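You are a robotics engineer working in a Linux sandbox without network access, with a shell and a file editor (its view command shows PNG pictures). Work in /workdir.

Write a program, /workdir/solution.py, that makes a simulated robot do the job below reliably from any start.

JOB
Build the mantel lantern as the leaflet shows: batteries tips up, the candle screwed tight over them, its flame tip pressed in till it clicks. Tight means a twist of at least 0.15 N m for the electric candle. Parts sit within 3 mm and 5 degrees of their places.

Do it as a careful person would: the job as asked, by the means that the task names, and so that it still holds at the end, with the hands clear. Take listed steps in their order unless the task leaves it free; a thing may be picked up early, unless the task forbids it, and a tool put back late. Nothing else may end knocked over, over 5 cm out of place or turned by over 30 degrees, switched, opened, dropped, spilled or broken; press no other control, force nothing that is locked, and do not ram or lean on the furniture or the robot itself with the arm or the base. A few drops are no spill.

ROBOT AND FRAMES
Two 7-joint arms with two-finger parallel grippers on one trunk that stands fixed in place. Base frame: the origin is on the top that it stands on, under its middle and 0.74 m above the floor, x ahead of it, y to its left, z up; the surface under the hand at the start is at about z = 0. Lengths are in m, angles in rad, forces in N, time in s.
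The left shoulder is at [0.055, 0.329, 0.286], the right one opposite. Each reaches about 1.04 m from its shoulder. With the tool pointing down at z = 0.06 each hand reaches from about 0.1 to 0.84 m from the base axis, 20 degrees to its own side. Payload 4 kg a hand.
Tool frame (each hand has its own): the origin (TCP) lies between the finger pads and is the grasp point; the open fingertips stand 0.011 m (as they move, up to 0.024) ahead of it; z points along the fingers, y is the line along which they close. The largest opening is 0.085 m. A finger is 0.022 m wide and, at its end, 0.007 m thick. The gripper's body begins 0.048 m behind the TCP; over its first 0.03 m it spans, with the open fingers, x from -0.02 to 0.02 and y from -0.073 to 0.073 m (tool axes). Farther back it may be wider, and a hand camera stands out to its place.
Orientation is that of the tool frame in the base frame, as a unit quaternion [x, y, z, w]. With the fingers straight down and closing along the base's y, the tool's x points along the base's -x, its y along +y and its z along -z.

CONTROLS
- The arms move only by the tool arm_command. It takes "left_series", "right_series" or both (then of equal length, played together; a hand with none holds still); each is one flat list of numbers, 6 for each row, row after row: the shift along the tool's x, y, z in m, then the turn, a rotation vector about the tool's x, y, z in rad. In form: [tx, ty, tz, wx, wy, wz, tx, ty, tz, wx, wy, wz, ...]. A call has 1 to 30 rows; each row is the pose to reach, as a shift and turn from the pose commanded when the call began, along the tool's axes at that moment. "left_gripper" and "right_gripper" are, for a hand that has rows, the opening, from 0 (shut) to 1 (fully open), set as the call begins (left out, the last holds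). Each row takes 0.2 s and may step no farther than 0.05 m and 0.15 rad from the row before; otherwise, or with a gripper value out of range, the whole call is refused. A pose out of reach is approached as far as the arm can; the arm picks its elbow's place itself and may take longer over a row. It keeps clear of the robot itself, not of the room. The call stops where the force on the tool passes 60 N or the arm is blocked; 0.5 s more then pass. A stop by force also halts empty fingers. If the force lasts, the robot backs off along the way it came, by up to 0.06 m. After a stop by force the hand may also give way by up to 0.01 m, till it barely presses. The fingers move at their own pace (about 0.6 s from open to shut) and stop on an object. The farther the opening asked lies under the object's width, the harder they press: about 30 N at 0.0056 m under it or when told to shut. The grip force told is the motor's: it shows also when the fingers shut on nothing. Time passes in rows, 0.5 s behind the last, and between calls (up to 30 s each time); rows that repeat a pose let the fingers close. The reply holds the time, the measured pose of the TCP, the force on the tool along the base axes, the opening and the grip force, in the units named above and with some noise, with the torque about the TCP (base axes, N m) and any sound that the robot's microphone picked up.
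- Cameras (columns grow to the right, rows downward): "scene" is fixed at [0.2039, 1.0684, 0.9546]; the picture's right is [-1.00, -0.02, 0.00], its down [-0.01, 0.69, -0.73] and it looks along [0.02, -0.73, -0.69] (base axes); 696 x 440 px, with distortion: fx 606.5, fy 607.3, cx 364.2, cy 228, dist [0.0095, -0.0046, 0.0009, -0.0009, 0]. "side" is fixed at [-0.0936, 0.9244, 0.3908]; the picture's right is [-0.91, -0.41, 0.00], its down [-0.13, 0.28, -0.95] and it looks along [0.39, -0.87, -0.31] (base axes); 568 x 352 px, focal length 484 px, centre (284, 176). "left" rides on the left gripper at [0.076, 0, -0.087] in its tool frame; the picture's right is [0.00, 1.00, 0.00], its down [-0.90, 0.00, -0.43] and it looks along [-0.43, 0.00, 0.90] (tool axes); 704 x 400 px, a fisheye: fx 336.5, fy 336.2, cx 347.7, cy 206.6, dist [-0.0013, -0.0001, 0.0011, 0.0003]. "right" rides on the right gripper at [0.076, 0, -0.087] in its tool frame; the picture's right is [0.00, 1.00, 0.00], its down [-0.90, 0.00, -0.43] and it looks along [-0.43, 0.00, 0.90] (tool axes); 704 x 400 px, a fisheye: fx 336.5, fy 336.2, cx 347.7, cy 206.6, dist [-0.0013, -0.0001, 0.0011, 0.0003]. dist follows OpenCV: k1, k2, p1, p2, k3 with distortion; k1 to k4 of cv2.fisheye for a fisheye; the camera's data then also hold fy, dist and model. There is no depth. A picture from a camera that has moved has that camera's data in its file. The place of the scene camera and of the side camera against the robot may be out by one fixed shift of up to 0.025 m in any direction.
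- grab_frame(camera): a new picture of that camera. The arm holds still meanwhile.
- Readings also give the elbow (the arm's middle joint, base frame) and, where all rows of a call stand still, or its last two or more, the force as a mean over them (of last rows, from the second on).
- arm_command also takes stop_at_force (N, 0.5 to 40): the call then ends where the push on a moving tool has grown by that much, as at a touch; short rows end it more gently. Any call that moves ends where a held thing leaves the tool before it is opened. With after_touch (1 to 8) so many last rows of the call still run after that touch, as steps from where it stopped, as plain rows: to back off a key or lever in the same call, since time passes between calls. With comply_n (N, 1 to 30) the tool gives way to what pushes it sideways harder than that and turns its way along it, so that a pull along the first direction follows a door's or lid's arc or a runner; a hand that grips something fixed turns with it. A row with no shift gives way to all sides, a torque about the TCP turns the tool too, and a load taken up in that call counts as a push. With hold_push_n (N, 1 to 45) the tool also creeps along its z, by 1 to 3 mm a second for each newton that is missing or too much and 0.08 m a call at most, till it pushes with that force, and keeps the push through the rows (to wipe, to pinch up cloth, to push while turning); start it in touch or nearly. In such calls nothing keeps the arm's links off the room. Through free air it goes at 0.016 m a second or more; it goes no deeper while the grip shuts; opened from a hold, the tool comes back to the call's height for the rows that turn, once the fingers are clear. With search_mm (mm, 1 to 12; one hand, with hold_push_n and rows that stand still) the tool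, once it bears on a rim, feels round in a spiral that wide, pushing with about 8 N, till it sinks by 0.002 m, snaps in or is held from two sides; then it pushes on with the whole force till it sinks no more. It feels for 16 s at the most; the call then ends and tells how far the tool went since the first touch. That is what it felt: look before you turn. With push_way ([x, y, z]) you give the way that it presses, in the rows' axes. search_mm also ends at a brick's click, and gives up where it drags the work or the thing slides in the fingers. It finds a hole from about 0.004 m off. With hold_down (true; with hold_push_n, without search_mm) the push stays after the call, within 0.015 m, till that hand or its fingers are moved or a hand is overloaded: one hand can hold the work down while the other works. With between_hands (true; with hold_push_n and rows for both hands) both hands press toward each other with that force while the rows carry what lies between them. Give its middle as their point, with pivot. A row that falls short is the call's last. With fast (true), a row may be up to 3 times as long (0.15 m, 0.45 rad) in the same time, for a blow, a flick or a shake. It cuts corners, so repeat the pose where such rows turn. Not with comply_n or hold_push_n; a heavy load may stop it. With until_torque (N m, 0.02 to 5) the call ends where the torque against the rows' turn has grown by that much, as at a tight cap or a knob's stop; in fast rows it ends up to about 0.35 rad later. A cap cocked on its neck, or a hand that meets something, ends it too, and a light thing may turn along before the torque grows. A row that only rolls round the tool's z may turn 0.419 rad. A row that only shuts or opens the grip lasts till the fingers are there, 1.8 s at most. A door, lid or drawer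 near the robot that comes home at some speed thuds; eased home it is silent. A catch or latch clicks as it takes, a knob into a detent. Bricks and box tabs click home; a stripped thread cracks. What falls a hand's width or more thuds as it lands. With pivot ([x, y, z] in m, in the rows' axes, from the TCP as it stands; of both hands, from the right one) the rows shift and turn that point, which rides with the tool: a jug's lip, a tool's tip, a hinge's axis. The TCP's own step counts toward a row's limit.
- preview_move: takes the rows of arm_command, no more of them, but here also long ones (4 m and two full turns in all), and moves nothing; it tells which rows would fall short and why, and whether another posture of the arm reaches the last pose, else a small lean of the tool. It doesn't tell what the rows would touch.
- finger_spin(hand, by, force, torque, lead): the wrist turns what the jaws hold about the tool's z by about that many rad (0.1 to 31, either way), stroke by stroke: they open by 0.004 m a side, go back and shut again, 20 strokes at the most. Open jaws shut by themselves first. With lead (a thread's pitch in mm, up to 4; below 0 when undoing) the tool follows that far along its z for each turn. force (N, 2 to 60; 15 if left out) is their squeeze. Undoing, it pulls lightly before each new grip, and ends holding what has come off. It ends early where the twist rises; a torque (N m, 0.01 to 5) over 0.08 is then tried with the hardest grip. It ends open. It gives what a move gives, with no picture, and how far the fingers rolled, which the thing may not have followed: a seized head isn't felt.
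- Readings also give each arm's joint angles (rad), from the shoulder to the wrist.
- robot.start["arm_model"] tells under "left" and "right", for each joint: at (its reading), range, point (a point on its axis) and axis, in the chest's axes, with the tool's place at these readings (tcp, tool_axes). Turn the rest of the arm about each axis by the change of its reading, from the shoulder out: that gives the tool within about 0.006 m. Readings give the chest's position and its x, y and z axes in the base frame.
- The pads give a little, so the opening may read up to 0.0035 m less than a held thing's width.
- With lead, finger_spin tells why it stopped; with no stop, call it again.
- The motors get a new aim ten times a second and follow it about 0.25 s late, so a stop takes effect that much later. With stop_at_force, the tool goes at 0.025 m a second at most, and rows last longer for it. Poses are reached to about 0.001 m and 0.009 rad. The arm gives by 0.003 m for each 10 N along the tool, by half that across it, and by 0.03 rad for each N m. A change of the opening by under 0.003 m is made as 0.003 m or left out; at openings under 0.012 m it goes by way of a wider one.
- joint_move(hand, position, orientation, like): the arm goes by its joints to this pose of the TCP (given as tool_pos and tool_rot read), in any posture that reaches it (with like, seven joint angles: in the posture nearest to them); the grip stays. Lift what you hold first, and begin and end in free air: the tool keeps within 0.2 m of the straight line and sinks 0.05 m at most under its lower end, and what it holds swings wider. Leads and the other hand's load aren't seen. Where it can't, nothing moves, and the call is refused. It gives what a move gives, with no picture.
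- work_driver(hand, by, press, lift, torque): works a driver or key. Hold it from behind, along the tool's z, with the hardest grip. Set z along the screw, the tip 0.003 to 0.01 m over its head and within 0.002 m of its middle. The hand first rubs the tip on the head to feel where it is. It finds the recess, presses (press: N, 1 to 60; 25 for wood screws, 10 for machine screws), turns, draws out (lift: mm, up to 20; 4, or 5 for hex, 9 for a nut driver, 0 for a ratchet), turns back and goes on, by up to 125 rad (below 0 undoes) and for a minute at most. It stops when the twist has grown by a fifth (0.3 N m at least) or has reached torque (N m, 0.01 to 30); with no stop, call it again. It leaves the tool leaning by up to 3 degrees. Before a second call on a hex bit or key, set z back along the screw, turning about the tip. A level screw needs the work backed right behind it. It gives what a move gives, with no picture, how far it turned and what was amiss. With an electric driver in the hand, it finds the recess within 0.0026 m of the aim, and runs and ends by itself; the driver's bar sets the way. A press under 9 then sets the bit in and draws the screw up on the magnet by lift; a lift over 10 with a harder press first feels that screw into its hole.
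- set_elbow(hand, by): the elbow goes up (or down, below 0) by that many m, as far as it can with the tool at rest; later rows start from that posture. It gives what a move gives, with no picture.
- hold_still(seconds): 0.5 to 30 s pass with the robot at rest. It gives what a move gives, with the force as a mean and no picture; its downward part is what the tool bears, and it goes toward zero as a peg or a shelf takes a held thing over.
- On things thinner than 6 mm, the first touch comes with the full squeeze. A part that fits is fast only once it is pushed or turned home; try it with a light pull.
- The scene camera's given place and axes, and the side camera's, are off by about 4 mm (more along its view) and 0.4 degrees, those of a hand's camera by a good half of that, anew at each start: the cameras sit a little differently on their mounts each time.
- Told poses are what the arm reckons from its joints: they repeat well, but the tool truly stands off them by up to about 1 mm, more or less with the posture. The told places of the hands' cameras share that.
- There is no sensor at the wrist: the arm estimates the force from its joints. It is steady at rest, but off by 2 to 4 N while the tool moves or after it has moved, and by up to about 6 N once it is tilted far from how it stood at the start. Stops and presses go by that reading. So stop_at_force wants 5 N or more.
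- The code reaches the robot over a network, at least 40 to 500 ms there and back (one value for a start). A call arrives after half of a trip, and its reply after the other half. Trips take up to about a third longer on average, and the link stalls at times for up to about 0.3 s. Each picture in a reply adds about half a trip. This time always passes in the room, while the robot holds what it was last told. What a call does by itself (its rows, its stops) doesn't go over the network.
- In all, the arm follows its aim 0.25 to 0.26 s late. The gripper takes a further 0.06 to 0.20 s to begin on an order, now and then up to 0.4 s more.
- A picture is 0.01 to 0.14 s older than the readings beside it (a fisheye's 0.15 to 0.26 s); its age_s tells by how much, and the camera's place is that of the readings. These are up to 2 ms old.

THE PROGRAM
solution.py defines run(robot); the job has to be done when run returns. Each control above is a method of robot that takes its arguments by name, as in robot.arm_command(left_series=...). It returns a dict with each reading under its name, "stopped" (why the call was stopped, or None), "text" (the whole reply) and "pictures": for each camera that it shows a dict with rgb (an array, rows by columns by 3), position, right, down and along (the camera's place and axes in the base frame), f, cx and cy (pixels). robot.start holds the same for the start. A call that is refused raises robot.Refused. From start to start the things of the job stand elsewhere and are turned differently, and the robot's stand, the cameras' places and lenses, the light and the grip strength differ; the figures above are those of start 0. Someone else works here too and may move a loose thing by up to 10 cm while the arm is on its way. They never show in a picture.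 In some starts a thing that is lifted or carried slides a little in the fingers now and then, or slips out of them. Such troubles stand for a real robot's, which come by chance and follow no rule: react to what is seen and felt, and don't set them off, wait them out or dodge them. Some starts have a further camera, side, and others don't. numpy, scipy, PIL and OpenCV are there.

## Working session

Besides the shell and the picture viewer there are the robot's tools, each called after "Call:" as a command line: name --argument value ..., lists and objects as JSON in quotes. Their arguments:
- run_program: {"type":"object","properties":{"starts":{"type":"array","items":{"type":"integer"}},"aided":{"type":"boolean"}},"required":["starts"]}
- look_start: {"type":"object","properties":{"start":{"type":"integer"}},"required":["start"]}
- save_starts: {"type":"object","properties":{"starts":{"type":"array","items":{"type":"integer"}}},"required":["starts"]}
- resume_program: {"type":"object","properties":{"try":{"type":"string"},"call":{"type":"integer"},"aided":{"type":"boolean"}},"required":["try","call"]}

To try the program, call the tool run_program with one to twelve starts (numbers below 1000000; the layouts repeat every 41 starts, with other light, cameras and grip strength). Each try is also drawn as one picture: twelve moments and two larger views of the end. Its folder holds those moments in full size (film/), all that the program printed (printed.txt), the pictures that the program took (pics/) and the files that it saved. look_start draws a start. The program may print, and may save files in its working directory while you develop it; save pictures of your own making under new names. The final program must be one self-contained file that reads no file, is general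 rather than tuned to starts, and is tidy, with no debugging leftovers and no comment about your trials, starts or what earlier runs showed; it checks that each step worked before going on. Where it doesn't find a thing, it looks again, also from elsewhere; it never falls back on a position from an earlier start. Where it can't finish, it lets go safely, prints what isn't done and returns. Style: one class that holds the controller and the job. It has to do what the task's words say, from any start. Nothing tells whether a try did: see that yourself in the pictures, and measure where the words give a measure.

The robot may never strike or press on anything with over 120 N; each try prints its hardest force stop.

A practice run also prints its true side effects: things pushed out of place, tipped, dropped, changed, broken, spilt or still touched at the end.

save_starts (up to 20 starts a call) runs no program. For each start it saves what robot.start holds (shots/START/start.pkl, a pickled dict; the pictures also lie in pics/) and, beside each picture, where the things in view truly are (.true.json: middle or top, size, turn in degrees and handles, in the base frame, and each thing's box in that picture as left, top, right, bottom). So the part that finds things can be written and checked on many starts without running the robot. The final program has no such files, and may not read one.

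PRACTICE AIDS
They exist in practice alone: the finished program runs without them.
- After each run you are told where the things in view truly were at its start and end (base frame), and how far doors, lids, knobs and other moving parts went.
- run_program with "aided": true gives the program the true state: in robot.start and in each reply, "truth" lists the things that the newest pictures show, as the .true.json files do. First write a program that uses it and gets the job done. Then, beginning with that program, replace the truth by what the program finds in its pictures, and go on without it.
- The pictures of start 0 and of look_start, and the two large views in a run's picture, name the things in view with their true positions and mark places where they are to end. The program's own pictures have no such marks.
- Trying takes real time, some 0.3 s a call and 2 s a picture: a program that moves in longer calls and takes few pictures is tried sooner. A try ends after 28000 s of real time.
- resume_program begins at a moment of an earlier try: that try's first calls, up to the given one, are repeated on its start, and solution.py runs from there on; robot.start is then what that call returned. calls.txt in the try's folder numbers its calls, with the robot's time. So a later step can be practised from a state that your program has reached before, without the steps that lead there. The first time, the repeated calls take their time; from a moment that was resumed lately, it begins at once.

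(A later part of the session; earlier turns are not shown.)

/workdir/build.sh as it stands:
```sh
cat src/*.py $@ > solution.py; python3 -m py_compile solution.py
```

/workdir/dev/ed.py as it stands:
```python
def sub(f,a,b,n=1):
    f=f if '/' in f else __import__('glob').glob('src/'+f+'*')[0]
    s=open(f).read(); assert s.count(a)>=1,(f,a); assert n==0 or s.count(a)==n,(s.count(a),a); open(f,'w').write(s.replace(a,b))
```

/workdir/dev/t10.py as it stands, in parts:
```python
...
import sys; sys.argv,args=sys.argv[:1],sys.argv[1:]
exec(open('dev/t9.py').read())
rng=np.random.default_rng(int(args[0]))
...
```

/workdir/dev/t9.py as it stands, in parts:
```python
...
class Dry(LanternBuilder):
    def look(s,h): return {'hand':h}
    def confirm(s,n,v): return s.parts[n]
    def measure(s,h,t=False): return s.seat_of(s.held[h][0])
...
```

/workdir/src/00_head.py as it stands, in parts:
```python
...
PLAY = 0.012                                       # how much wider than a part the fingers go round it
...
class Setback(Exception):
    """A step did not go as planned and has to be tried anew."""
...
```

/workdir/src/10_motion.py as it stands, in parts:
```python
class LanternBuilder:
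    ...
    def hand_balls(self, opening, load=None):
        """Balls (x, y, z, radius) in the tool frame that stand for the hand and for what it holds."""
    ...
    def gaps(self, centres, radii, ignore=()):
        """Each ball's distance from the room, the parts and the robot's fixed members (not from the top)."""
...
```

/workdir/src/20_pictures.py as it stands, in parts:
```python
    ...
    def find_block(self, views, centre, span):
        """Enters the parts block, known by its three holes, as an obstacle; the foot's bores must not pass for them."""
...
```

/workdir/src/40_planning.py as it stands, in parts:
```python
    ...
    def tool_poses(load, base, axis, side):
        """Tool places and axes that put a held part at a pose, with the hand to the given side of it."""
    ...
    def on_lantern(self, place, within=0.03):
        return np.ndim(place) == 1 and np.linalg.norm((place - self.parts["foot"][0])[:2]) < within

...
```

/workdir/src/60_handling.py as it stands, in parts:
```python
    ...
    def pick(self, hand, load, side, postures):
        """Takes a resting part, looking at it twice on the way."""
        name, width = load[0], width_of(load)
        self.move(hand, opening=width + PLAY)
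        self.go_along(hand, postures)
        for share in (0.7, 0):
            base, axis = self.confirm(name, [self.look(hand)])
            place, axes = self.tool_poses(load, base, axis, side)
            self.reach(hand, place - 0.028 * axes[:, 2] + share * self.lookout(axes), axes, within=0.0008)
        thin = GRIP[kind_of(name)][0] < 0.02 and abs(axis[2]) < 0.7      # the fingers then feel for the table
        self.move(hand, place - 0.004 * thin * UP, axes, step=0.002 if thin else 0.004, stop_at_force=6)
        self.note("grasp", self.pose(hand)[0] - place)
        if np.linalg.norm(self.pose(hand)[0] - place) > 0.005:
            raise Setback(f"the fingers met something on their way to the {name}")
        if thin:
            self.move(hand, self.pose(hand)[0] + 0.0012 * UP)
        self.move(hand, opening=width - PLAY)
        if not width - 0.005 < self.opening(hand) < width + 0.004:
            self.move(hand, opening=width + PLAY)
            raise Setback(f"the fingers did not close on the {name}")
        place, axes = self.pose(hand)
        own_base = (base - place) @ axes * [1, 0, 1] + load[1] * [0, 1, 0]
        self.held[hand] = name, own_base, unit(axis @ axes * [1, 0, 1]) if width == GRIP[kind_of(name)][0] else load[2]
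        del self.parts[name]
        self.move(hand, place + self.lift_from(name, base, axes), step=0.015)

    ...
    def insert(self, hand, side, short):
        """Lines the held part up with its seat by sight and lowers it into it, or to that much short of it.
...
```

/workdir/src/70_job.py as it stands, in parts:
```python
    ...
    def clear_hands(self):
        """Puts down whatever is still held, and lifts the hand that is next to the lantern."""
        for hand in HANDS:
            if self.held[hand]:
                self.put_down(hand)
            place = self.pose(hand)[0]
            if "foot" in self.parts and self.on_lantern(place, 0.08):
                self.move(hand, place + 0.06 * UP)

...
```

```bash
cd /workdir; python3 - <<'E'
import sys; sys.path.insert(0,'dev')
from ed import sub
sub('60','''            base, axis = self.confirm(name, [self.look(hand)])
            place, axes = self.tool_poses(load, base, axis, side)
''','''            views = [self.look(hand)]
            self.find_block(views, self.parts[name][0], 0.12)
            base, axis = self.confirm(name, views)
            place, axes = self.tool_poses(load, base, axis, side)
            balls = self.hand_balls(width + PLAY)
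            if self.gaps(place + balls[:, :3] @ axes.T, balls[:, 3], [name]).min() < -0.001:
                raise Setback(f"the fingers have no room beside the {name}")
''')
sub('70','''lifts the hand that is next to the lantern."""''','''lifts a hand that is next to the table or the lantern."""''')
sub('70','''if "foot" in self.parts and self.on_lantern(place, 0.08):''','''if place[2] < 0.06 or "foot" in self.parts and self.on_lantern(place, 0.08):''')
sub('dev/t9.py','    def confirm(','    def find_block(s,*a): pass\n    def confirm(')
E
./build.sh; python3 dev/t20.py 8:0 29:0 22:0 17:0 2>&1 | tail -n 8 | cut -c1-300
```

```text
8:0 ok [ 0.49 -0.08]  ba:r0/1.9 w2 ba:r0/1.9 w2 ca:r55/0.9 w2 w3 fl:- fl:r86/3.0 SHIFT fl:l80/3.9 w2 w2 ch:l0/0.4 w3 ro:r0/1.3 w2 t22
29:0 ok [0.47 0.1 ]  ba:l0/2.0 w2 ba:l0/1.9 w2 ca:l85/2.9 w2 w3 fl:l94/4.1 w2 w3 ch:r0/0.3 w3 ro:r0/1.2 w3 t19
22:0 ok [ 0.24 -0.09]  ba:r0/2.7 w3 ba:l0/2.1 w2 ca:l75/2.0 w2 w4 fl:r80/2.9 w2 w3 ch:r45/1.7 w2 ro:l0/1.8 w2 t19
17:0 ok [0.48 0.02]  ba:l0/2.8 w2 ba:r0/2.0 w3 ca:l75/1.7 w3 w3 fl:- fl:l80/2.7 SHIFT fl:l86/3.3 w3 w2 ch:r0/0.2 w2 ro:r0/1.1 w2 t24
```

Call:
run_program --starts '[90,131,99,100,101,102,103,104,106,107,108,109]'

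```text
start 90: the program ran to its end; ended at 777 s after 384 calls; force stops 0; side effects: none; picture: runs/032_start90/film.png
truly, at the start (base frame, m): lantern foot middle [0.487, -0.077, 0.025], turned -65.0 degrees; battery middle [0.153, 0.08, 0.025], turned 74.0 degrees; battery middle [0.228, 0.018, 0.025], turned 42.0 degrees; frosted glass chimney middle [0.638, 0.055, 0.068], turned 141.0 degrees; lantern roof middle [0.657, -0.169, 0.025], turned 159.0 degrees; electric candle middle [0.14, -0.168, 0.023], turned -167.0 degrees; flame tip middle [0.365, -0.123, 0.007], turned -12.0 degrees; leaflet middle [0.508, 0.274, 0.133], turned 15.0 degrees; parts block middle [0.281, -0.146, 0.009], turned 9.0 degrees
truly, at the end (base frame, m): lantern foot middle [0.487, -0.077, 0.025], turned -70.0 degrees; battery middle [0.49, -0.084, 0.045], turned 177.0 degrees; battery middle [0.484, -0.069, 0.045], turned 6.0 degrees; frosted glass chimney middle [0.487, -0.077, 0.088], turned 125.0 degrees; lantern roof middle [0.487, -0.076, 0.171], turned 175.0 degrees; electric candle middle [0.487, -0.077, 0.058], turned 52.0 degrees; flame tip middle [0.487, -0.077, 0.107], turned -165.0 degrees; parts block middle [0.253, -0.146, 0.009], turned 8.0 degrees; leaflet middle [0.508, 0.274, 0.133], turned 15.0 degrees
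Setback: the battery 2 slipped out of the fingers
Setback: the candle is not where it was
The lantern is built.

start 131: the program ran to its end; ended at 597 s after 368 calls; force stops 0; side effects: none; picture: runs/032_start131/film.png
truly, at the start (base frame, m): lantern foot middle [0.487, -0.077, 0.025], turned -65.0 degrees; battery middle [0.153, 0.08, 0.025], turned 74.0 degrees; battery middle [0.228, 0.018, 0.025], turned 42.0 degrees; frosted glass chimney middle [0.638, 0.055, 0.068], turned 141.0 degrees; lantern roof middle [0.657, -0.169, 0.025], turned 159.0 degrees; electric candle middle [0.14, -0.168, 0.023], turned -167.0 degrees; flame tip middle [0.365, -0.123, 0.007], turned -12.0 degrees; leaflet middle [0.508, 0.273, 0.133], turned 15.0 degrees; parts block middle [0.281, -0.146, 0.009], turned 9.0 degrees
truly, at the end (base frame, m): lantern foot middle [0.487, -0.077, 0.025], turned -67.0 degrees; battery middle [0.483, -0.069, 0.045], turned 39.0 degrees; battery middle [0.49, -0.085, 0.045], turned -24.0 degrees; frosted glass chimney middle [0.487, -0.077, 0.088], turned 124.0 degrees; lantern roof middle [0.487, -0.077, 0.171], turned 176.0 degrees; electric candle middle [0.487, -0.077, 0.058], turned -76.0 degrees; flame tip middle [0.487, -0.077, 0.107], turned -148.0 degrees; parts block middle [0.251, -0.149, 0.009], turned 10.0 degrees; leaflet middle [0.508, 0.273, 0.133], turned 15.0 degrees
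The lantern is built.

start 99: the program ran to its end; ended at 729 s after 391 calls; force stops 0; side effects: none; picture: runs/032_start99/film.png
truly, at the start (base frame, m): lantern foot middle [0.478, 0.019, 0.025], turned -105.0 degrees; battery middle [0.392, -0.21, 0.025], turned 107.0 degrees; battery middle [0.112, -0.043, 0.025], turned 21.0 degrees; frosted glass chimney middle [0.605, -0.02, 0.068], turned 28.0 degrees; lantern roof middle [0.681, -0.154, 0.025], turned -113.0 degrees; electric candle middle [0.29, 0.01, 0.023], turned 80.0 degrees; flame tip middle [0.324, -0.06, 0.007], turned -36.0 degrees; leaflet middle [0.524, 0.244, 0.133], turned 9.0 degrees; parts block middle [0.234, -0.054, 0.009], turned -5.0 degrees
truly, at the end (base frame, m): lantern foot middle [0.478, 0.02, 0.025], turned -107.0 degrees; battery middle [0.48, 0.028, 0.045], turned 133.0 degrees; battery middle [0.475, 0.012, 0.045], turned 135.0 degrees; frosted glass chimney middle [0.478, 0.019, 0.088], turned 36.0 degrees; lantern roof middle [0.479, 0.019, 0.171], turned -87.0 degrees; electric candle middle [0.478, 0.02, 0.058], turned 42.0 degrees; flame tip middle [0.478, 0.02, 0.107], turned -150.0 degrees; parts block middle [0.204, -0.053, 0.009], turned -4.0 degrees; leaflet middle [0.524, 0.244, 0.133], turned 9.0 degrees
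Setback: the candle slipped out of the fingers
The lantern is built.

start 100: the program ran to its end; ended at 632 s after 361 calls; force stops 0; side effects: none; picture: runs/032_start100/film.png
truly, at the start (base frame, m): lantern foot middle [0.41, -0.031, 0.025], turned -91.0 degrees; battery middle [0.535, 0.075, 0.025], turned 81.0 degrees; battery middle [0.521, 0.039, 0.025], turned -32.0 degrees; frosted glass chimney middle [0.235, 0.2, 0.068], turned 27.0 degrees; lantern roof middle [0.378, 0.084, 0.025], turned 176.0 degrees; electric candle middle [0.809, -0.016, 0.023], turned -3.0 degrees; flame tip middle [0.554, -0.017, 0.007], turned 85.0 degrees; leaflet middle [0.411, -0.261, 0.133], turned -171.0 degrees; parts block middle [0.635, 0.06, 0.009], turned -180.0 degrees
truly, at the end (base frame, m): lantern foot middle [0.409, -0.031, 0.025], turned -98.0 degrees; battery middle [0.408, -0.039, 0.045], turned 59.0 degrees; battery middle [0.41, -0.022, 0.045], turned -43.0 degrees; frosted glass chimney middle [0.409, -0.031, 0.088], turned -1.0 degrees; lantern roof middle [0.41, -0.03, 0.171], turned 160.0 degrees; electric candle middle [0.409, -0.031, 0.058], turned 64.0 degrees; flame tip middle [0.409, -0.031, 0.107], turned -156.0 degrees; leaflet middle [0.411, -0.261, 0.133], turned -171.0 degrees; parts block middle [0.635, 0.06, 0.009], turned -180.0 degrees
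The lantern is built.

start 101: the program ran to its end; ended at 661 s after 359 calls; force stops 0; side effects: none; picture: runs/032_start101/film.png
truly, at the start (base frame, m): lantern foot middle [0.311, -0.135, 0.025], turned -127.0 degrees; battery middle [0.246, 0.022, 0.025], turned 85.0 degrees; battery middle [0.169, 0.163, 0.025], turned -143.0 degrees; frosted glass chimney middle [0.387, -0.31, 0.068], turned -171.0 degrees; lantern roof middle [0.358, 0.141, 0.025], turned -5.0 degrees; electric candle middle [0.211, 0.354, 0.023], turned 146.0 degrees; flame tip middle [0.143, -0.148, 0.007], turned 117.0 degrees; leaflet middle [0.571, -0.154, 0.133], turned -84.0 degrees; parts block middle [0.24, 0.135, 0.009], turned -90.0 degrees
truly, at the end (base frame, m): lantern foot middle [0.311, -0.135, 0.025], turned -128.0 degrees; battery middle [0.306, -0.141, 0.045], turned 51.0 degrees; battery middle [0.316, -0.128, 0.045], turned 175.0 degrees; frosted glass chimney middle [0.311, -0.134, 0.088], turned -135.0 degrees; lantern roof middle [0.311, -0.134, 0.171], turned -25.0 degrees; electric candle middle [0.311, -0.135, 0.058], turned 45.0 degrees; flame tip middle [0.311, -0.135, 0.107], turned 58.0 degrees; leaflet middle [0.571, -0.154, 0.133], turned -84.0 degrees; parts block middle [0.24, 0.135, 0.009], turned -90.0 degrees
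The lantern is built.

start 102: the program ran to its end; ended at 2026 s after 986 calls; force stops 0; side effects: none; picture: runs/032_start102/film.png
truly, at the start (base frame, m): lantern foot middle [0.308, -0.161, 0.025], turned -109.0 degrees; battery middle [0.344, -0.065, 0.025], turned 94.0 degrees; battery middle [0.143, -0.149, 0.025], turned -129.0 degrees; frosted glass chimney middle [0.294, -0.41, 0.068], turned 64.0 degrees; lantern roof middle [0.216, -0.3, 0.025], turned -25.0 degrees; electric candle middle [0.146, -0.042, 0.023], turned -2.0 degrees; flame tip middle [0.211, 0.24, 0.007], turned 156.0 degrees; leaflet middle [0.549, -0.195, 0.133], turned -85.0 degrees; parts block middle [0.24, 0.035, 0.009], turned -90.0 degrees
truly, at the end (base frame, m): lantern foot middle [0.308, -0.161, 0.025], turned -109.0 degrees; battery middle [0.311, -0.153, 0.045], turned 86.0 degrees; battery middle [0.305, -0.17, 0.045], turned -85.0 degrees; frosted glass chimney middle [0.294, -0.41, 0.068], turned 64.0 degrees; lantern roof middle [0.216, -0.3, 0.025], turned -25.0 degrees; electric candle middle [0.079, -0.037, 0.038], turned 19.0 degrees; flame tip middle [0.211, 0.24, 0.007], turned 156.0 degrees; leaflet middle [0.549, -0.195, 0.133], turned -85.0 degrees
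Setback: the candle slipped out of the fingers
Setback: the candle is nowhere to be seen
Setback: the candle is not where it was
Setback: the candle is nowhere to be seen
Setback: the candle is nowhere to be seen
Setback: the candle is not where it was
Setback: the candle is nowhere to be seen
Setback: the candle is nowhere to be seen
Setback: the candle is not where it was
Setback: the candle is nowhere to be seen
Setback: the candle is not where it was
Setback: the candle is not where it was
Not done: candle, flame, chimney, roof (the candle is not where it was).

start 103: the program ran to its end; ended at 670 s after 389 calls; force stops 0; side effects: none; picture: runs/032_start103/film.png
truly, at the start (base frame, m): lantern foot middle [0.565, -0.038, 0.025], turned 89.0 degrees; battery middle [0.656, 0.002, 0.025], turned 73.0 degrees; battery middle [0.578, 0.204, 0.025], turned -80.0 degrees; frosted glass chimney middle [0.454, 0.173, 0.068], turned 148.0 degrees; lantern roof middle [0.385, 0.033, 0.025], turned -144.0 degrees; electric candle middle [0.76, 0.067, 0.023], turned 112.0 degrees; flame tip middle [0.66, -0.042, 0.007], turned 31.0 degrees; leaflet middle [0.511, -0.252, 0.133], turned 170.0 degrees; parts block middle [0.635, 0.06, 0.009], turned 180.0 degrees
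truly, at the end (base frame, m): lantern foot middle [0.565, -0.038, 0.025], turned 88.0 degrees; battery middle [0.564, -0.046, 0.045], turned 20.0 degrees; battery middle [0.565, -0.029, 0.045], turned -106.0 degrees; frosted glass chimney middle [0.564, -0.038, 0.088], turned 124.0 degrees; lantern roof middle [0.565, -0.039, 0.171], turned -144.0 degrees; electric candle middle [0.565, -0.038, 0.058], turned 59.0 degrees; flame tip middle [0.565, -0.038, 0.107], turned 179.0 degrees; leaflet middle [0.511, -0.252, 0.133], turned 170.0 degrees; parts block middle [0.635, 0.06, 0.009], turned 180.0 degrees
The lantern is built.

start 104: the program ran to its end; ended at 699 s after 383 calls; force stops 0; side effects: none; picture: runs/032_start104/film.png
truly, at the start (base frame, m): lantern foot middle [0.24, -0.094, 0.025], turned 32.0 degrees; battery middle [0.06, 0.145, 0.025], turned -140.0 degrees; battery middle [0.125, -0.054, 0.025], turned -104.0 degrees; frosted glass chimney middle [0.221, -0.365, 0.068], turned 61.0 degrees; lantern roof middle [0.051, -0.169, 0.025], turned -90.0 degrees; electric candle middle [0.323, 0.267, 0.023], turned -107.0 degrees; flame tip middle [0.27, 0.052, 0.007], turned 166.0 degrees; leaflet middle [0.472, -0.199, 0.133], turned -82.0 degrees; parts block middle [0.19, 0.085, 0.009], turned -90.0 degrees
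truly, at the end (base frame, m): lantern foot middle [0.24, -0.094, 0.025], turned 29.0 degrees; battery middle [0.233, -0.098, 0.045], turned -72.0 degrees; battery middle [0.248, -0.09, 0.045], turned -91.0 degrees; frosted glass chimney middle [0.24, -0.095, 0.088], turned 101.0 degrees; lantern roof middle [0.241, -0.095, 0.171], turned -70.0 degrees; electric candle middle [0.24, -0.094, 0.058], turned 48.0 degrees; flame tip middle [0.24, -0.094, 0.107], turned -66.0 degrees; leaflet middle [0.472, -0.199, 0.133], turned -82.0 degrees; parts block middle [0.19, 0.085, 0.009], turned -90.0 degrees
Setback: the candle does not sit in the fingers as it did
The lantern is built.

start 106: the program ran to its end; ended at 703 s after 376 calls; force stops 0; side effects: none; picture: runs/032_start106/film.png
truly, at the start (base frame, m): lantern foot middle [0.484, -0.096, 0.025], turned -98.0 degrees; battery middle [0.169, -0.018, 0.025], turned 64.0 degrees; battery middle [0.425, 0.027, 0.025], turned -58.0 degrees; frosted glass chimney middle [0.64, 0.007, 0.068], turned 59.0 degrees; lantern roof middle [0.61, -0.222, 0.025], turned 77.0 degrees; electric candle middle [0.072, -0.119, 0.023], turned 39.0 degrees; flame tip middle [0.117, 0.016, 0.007], turned -169.0 degrees; leaflet middle [0.568, 0.197, 0.133], turned 9.0 degrees; parts block middle [0.265, -0.06, 0.009], turned 0.0 degrees
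truly, at the end (base frame, m): lantern foot middle [0.484, -0.096, 0.025], turned -101.0 degrees; battery middle [0.482, -0.105, 0.045], turned 177.0 degrees; battery middle [0.485, -0.088, 0.045], turned -61.0 degrees; frosted glass chimney middle [0.483, -0.095, 0.088], turned 39.0 degrees; lantern roof middle [0.484, -0.095, 0.171], turned 100.0 degrees; electric candle middle [0.484, -0.096, 0.058], turned -150.0 degrees; flame tip middle [0.484, -0.096, 0.107], turned -110.0 degrees; parts block middle [0.265, -0.06, 0.009], turned 0.0 degrees; leaflet middle [0.568, 0.197, 0.133], turned 9.0 degrees
The lantern is built.

start 107: the program ran to its end; ended at 649 s after 359 calls; force stops 0; side effects: none; picture: runs/032_start107/film.png
truly, at the start (base frame, m): lantern foot middle [0.599, 0.059, 0.025], turned -174.0 degrees; battery middle [0.442, -0.06, 0.025], turned -103.0 degrees; battery middle [0.376, -0.041, 0.025], turned 170.0 degrees; frosted glass chimney middle [0.758, -0.065, 0.068], turned 18.0 degrees; lantern roof middle [0.534, -0.074, 0.025], turned 116.0 degrees; electric candle middle [0.328, 0.023, 0.023], turned 86.0 degrees; flame tip middle [0.615, -0.161, 0.007], turned 177.0 degrees; leaflet middle [0.468, 0.277, 0.133], turned 9.0 degrees; parts block middle [0.265, -0.06, 0.009], turned 0.0 degrees
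truly, at the end (base frame, m): lantern foot middle [0.599, 0.058, 0.025], turned -176.0 degrees; battery middle [0.591, 0.058, 0.045], turned -86.0 degrees; battery middle [0.608, 0.059, 0.045], turned -172.0 degrees; frosted glass chimney middle [0.6, 0.059, 0.088], turned 33.0 degrees; lantern roof middle [0.6, 0.058, 0.171], turned 129.0 degrees; electric candle middle [0.599, 0.058, 0.058], turned -171.0 degrees; flame tip middle [0.599, 0.058, 0.107], turned -106.0 degrees; leaflet middle [0.468, 0.277, 0.133], turned 9.0 degrees; parts block middle [0.265, -0.06, 0.009], turned 0.0 degrees
The lantern is built.

start 108: the program ran to its end; ended at 726 s after 354 calls; force stops 0; side effects: none; picture: runs/032_start108/film.png
truly, at the start (base frame, m): lantern foot middle [0.399, -0.022, 0.025], turned -140.0 degrees; battery middle [0.51, -0.026, 0.025], turned 64.0 degrees; battery middle [0.502, 0.073, 0.025], turned 4.0 degrees; frosted glass chimney middle [0.107, 0.02, 0.068], turned 43.0 degrees; lantern roof middle [0.25, 0.031, 0.025], turned -157.0 degrees; electric candle middle [0.75, 0.108, 0.023], turned -87.0 degrees; flame tip middle [0.789, -0.023, 0.007], turned 53.0 degrees; leaflet middle [0.461, -0.275, 0.133], turned 175.0 degrees; parts block middle [0.635, 0.06, 0.009], turned 180.0 degrees
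truly, at the end (base frame, m): lantern foot middle [0.399, -0.021, 0.025], turned -141.0 degrees; battery middle [0.393, -0.027, 0.045], turned 79.0 degrees; battery middle [0.406, -0.016, 0.045], turned -13.0 degrees; frosted glass chimney middle [0.399, -0.02, 0.088], turned 6.0 degrees; lantern roof middle [0.399, -0.02, 0.171], turned -177.0 degrees; electric candle middle [0.399, -0.021, 0.058], turned 36.0 degrees; flame tip middle [0.399, -0.021, 0.107], turned -170.0 degrees; parts block middle [0.635, 0.06, 0.009], turned 180.0 degrees; leaflet middle [0.461, -0.275, 0.133], turned 175.0 degrees
The lantern is built.

start 109: the program ran to its end; ended at 636 s after 391 calls; force stops 0; side effects: none; picture: runs/032_start109/film.png
truly, at the start (base frame, m): lantern foot middle [0.637, -0.168, 0.025], turned -87.0 degrees; battery middle [0.19, 0.014, 0.025], turned 62.0 degrees; battery middle [0.571, -0.071, 0.025], turned -46.0 degrees; frosted glass chimney middle [0.849, -0.11, 0.068], turned -112.0 degrees; lantern roof middle [0.577, 0.008, 0.025], turned 149.0 degrees; electric candle middle [0.255, 0.067, 0.023], turned 68.0 degrees; flame tip middle [0.468, -0.141, 0.007], turned -116.0 degrees; leaflet middle [0.497, 0.281, 0.133], turned -6.0 degrees; parts block middle [0.265, -0.06, 0.009], turned 0.0 degrees
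truly, at the end (base frame, m): lantern foot middle [0.637, -0.169, 0.025], turned -91.0 degrees; battery middle [0.637, -0.177, 0.045], turned 17.0 degrees; battery middle [0.638, -0.16, 0.045], turned -59.0 degrees; frosted glass chimney middle [0.638, -0.169, 0.088], turned -112.0 degrees; lantern roof middle [0.638, -0.169, 0.171], turned 128.0 degrees; electric candle middle [0.637, -0.169, 0.058], turned 79.0 degrees; flame tip middle [0.637, -0.169, 0.107], turned -95.0 degrees; leaflet middle [0.497, 0.281, 0.133], turned -6.0 degrees; parts block middle [0.265, -0.06, 0.009], turned 0.0 degrees
Setback: the roof slipped out of the fingers
The lantern is built.
```

```bash
cd /workdir; cp solution.py dev/good_032.py; grep -v "block" runs/032_start102/log.txt | grep -A75 -m1 "plan candle" | cut -c1-130 | awk '/view/{printf "%s ", $3 substr($4,1,1); next} {print}'; grep -B7 -m2 "not where" runs/032_start102/log.txt | cut -c1-130
```

```text
[222] plan candle 3.4778 left [ 0.9962  0.     -0.0872] [ 0.0136  0.3087 -0.9511]
33l [233] refit candle [ 0.183  -0.0436  0.0228 -0.9991  0.0434  0.    ] 0.7548 0.8747
34l [236] refit candle [ 0.1827 -0.0435  0.0228 -0.9989  0.0465  0.    ] 0.7294 0.8699
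[240] grasp [-0.0006 -0.     -0.0006]
[245] !! joint_move thud stopped (left hand): the held thing left the tool; the commanded pose is now the measured one
[245] Setback: the candle slipped out of the fingers
35r 36r 37r [266] refit candle [ 0.3252 -0.5603  0.0229 -0.8584  0.513   0.    ] 0.1794 0.3192
[266] refit candle [ 0.2852 -0.568   0.0229  0.9419  0.3359  0.    ] 0.3053 0.3844
[266] refit candle [ 0.3201 -0.6196  0.0229 -0.5512  0.8344  0.    ] 0.2698 0.1794
38l 39l 40l [286] refit candle [ 0.3242 -0.5609  0.0229 -0.8436  0.537   0.    ] 0.1812 0.5029
[286] refit candle [ 0.2849 -0.5674  0.0229  0.9463  0.3233  0.    ] 0.2861 0.3844
[286] refit candle [ 0.3202 -0.6196  0.0229 -0.5525  0.8335  0.    ] 0.2702 0.1794
41r 42r 43r [302] refit candle [ 0.3184 -0.4835  0.0229 -0.9962  0.0869  0.    ] 0.197 0.6167
[302] refit candle [ 0.2432 -0.4773  0.0229  0.9968 -0.0795  0.    ] 0.194 0.6289
[302] refit candle [ 0.2333 -0.5248  0.0229  0.0453  0.999   0.    ] 0.1696 0.6261
[302] refit candle [ 0.2356 -0.5038  0.0229  0.982  -0.189   0.    ] 0.1778 0.6402
44l 45l 46l [320] refit candle [ 0.2636 -0.511   0.0229 -0.746   0.6659  0.    ] 0.2179 0.6579
[320] refit candle [ 0.2991 -0.5112  0.0229 -0.99    0.1414  0.    ] 0.1376 0.608
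[320] refit candle [ 0.2223 -0.4987  0.0229  0.9875 -0.1574  0.    ] 0.1507 0.6023
[320] refit candle [ 0.2856 -0.4843  0.0229 -0.8339  0.5519  0.    ] 0.1775 0.5827
47r 48r 49r [342] refit candle [ 0.2644 -0.5098  0.0229 -0.7711  0.6367  0.    ] 0.2208 0.6869
[342] refit candle [ 0.2327 -0.5458  0.0229 -0.7227  0.6911  0.    ] 0.1988 0.5674
[342] refit candle [ 0.2231 -0.5018  0.0229  0.9929 -0.1188  0.    ] 0.1469 0.6312
50l 51l 52l [362] refit candle [ 0.2034 -0.5755  0.0229 -0.8258  0.564   0.    ] 0.2767 0.6899
[362] refit candle [ 0.1704 -0.4985  0.0229  0.7409 -0.6716  0.    ] 0.1998 0.7148
[362] refit candle [ 0.2274 -0.5495  0.0229 -0.747   0.6648  0.    ] 0.1886 0.7133
[362] refit candle [ 0.2476 -0.5261  0.0229 -0.7698  0.6383  0.    ] 0.1596 0.6799
53r 54r 55r [383] refit candle [ 0.3226 -0.5363  0.0229 -0.7544  0.6565  0.    ] 0.1551 0.5543
[383] refit candle [ 0.7411 -0.5828  0.0229 -0.6659 -0.7461  0.    ] 0.2704 0.5245
[383] refit candle [ 0.6924 -0.6378  0.0229  0.688   0.7257  0.    ] 0.2572 0.6023
[383] refit candle [ 0.3065 -0.5511  0.0229 -0.9539  0.3001  0.    ] 0.1803 0.4592
56l 57l 58l [412] refit candle [ 0.4209  0.3922  0.0229 -0.1847  0.9828  0.    ] 0.2067 0.6357
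[412] refit candle [ 0.4488  0.3881  0.0229 -0.0183  0.9998  0.    ] 0.1991 0.6999
[412] refit candle [ 0.3139  0.3989  0.0229 -0.0881  0.9961  0.    ] 0.1861 0.7293
59r 60r 61r [431] refit candle [ 0.2634 -0.451   0.0229  0.5032  0.8642  0.    ] 0.2659 0.7258
[431] refit candle [ 0.4633  0.3973  0.0229 -0.2571  0.9664  0.    ] 0.2149 0.7367
[431] refit candle [ 0.4361  0.4629  0.0229  0.4897 -0.8719  0.    ] 0.2359 0.6833
[431] refit candle [ 0.4204  0.3921  0.0229 -0.2295  0.9733  0.    ] 0.2093 0.6466
[431] Setback: the candle is nowhere to be seen
62r 63r 64r [450] refit candle [ 0.3074 -0.5845  0.0229 -0.1859  0.9826  0.    ] 0.3766 0.5542
[450] refit candle [ 0.2699 -0.5177  0.0229  0.999   0.0439  0.    ] 0.1671 0.6205
[450] refit candle [ 0.3006 -0.5868  0.0229  0.4872  0.8733  0.    ] 0.2246 0.2828
[450] plan candle inf right [0.9659 0.     0.2588] [-0.1537 -0.0291 -0.9877]
[450] plan candle inf right [0.9659 0.     0.2588] [-0.1537 -0.0291 -0.9877]
[464] gone candle
[464] view 65 right
[464] block 0.2431 [ 0.3994 -0.5765] 6.1785
[464] refit candle [ 0.3014 -0.5851  0.0229 -0.0061  1.      0.    ] 0.1439 0.2075
[464] refit candle [ 0.3498 -0.4641  0.0229 -0.9862  0.1658  0.    ] 0.1297 0.4737
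[464] refit candle [ 0.2457 -0.4489  0.0229  0.9995 -0.0326  0.    ] 0.1382 0.5521
[464] refit candle [ 0.297  -0.5187  0.0229 -0.1731  0.9849  0.    ] 0.1059 0.4345
[464] Setback: the candle is not where it was
--
[969] block 0.2465 [ 0.2739 -0.5928] 4.0143
[969] refit candle [ 0.1844 -0.485   0.0229  0.7524 -0.6587  0.    ] 0.1039 0.2169
[969] refit candle [ 0.3101 -0.4716  0.0229 -0.3648  0.9311  0.    ] 0.192 0.5543
[969] refit candle [ 0.2827 -0.399   0.0229  0.3345 -0.9424  0.    ] 0.2124 0.5575
[969] refit candle [ 0.2532 -0.395   0.0229  0.9998 -0.0179  0.    ] 0.2891 0.4159
[969] refit candle [ 0.3276 -0.497   0.0229 -0.4612  0.8873  0.    ] 0.159 0.506
[969] refit candle [ 0.2923 -0.429   0.0229  0.4706 -0.8824  0.    ] 0.1644 0.4925
[969] Setback: the candle is not where it was
```

```bash
cd /workdir && ls && wc -l src/*.py && ls runs 2>/dev/null | tail -n 15; ls | head -50
```

```text
__pycache__
build.sh
dev
pics
runs
shots
solution.py
src
start0
summ.py
v
   126 src/00_head.py
   317 src/10_motion.py
   259 src/20_pictures.py
   232 src/30_fitting.py
   260 src/40_planning.py
   237 src/50_looking.py
   202 src/60_handling.py
   112 src/70_job.py
  1745 total
031_start96
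031_start97
031_start98
032_start100
032_start101
032_start102
032_start103
032_start104
032_start106
032_start107
032_start108
032_start109
032_start131
032_start90
032_start99
__pycache__
build.sh
dev
pics
runs
shots
solution.py
src
start0
summ.py
v
```

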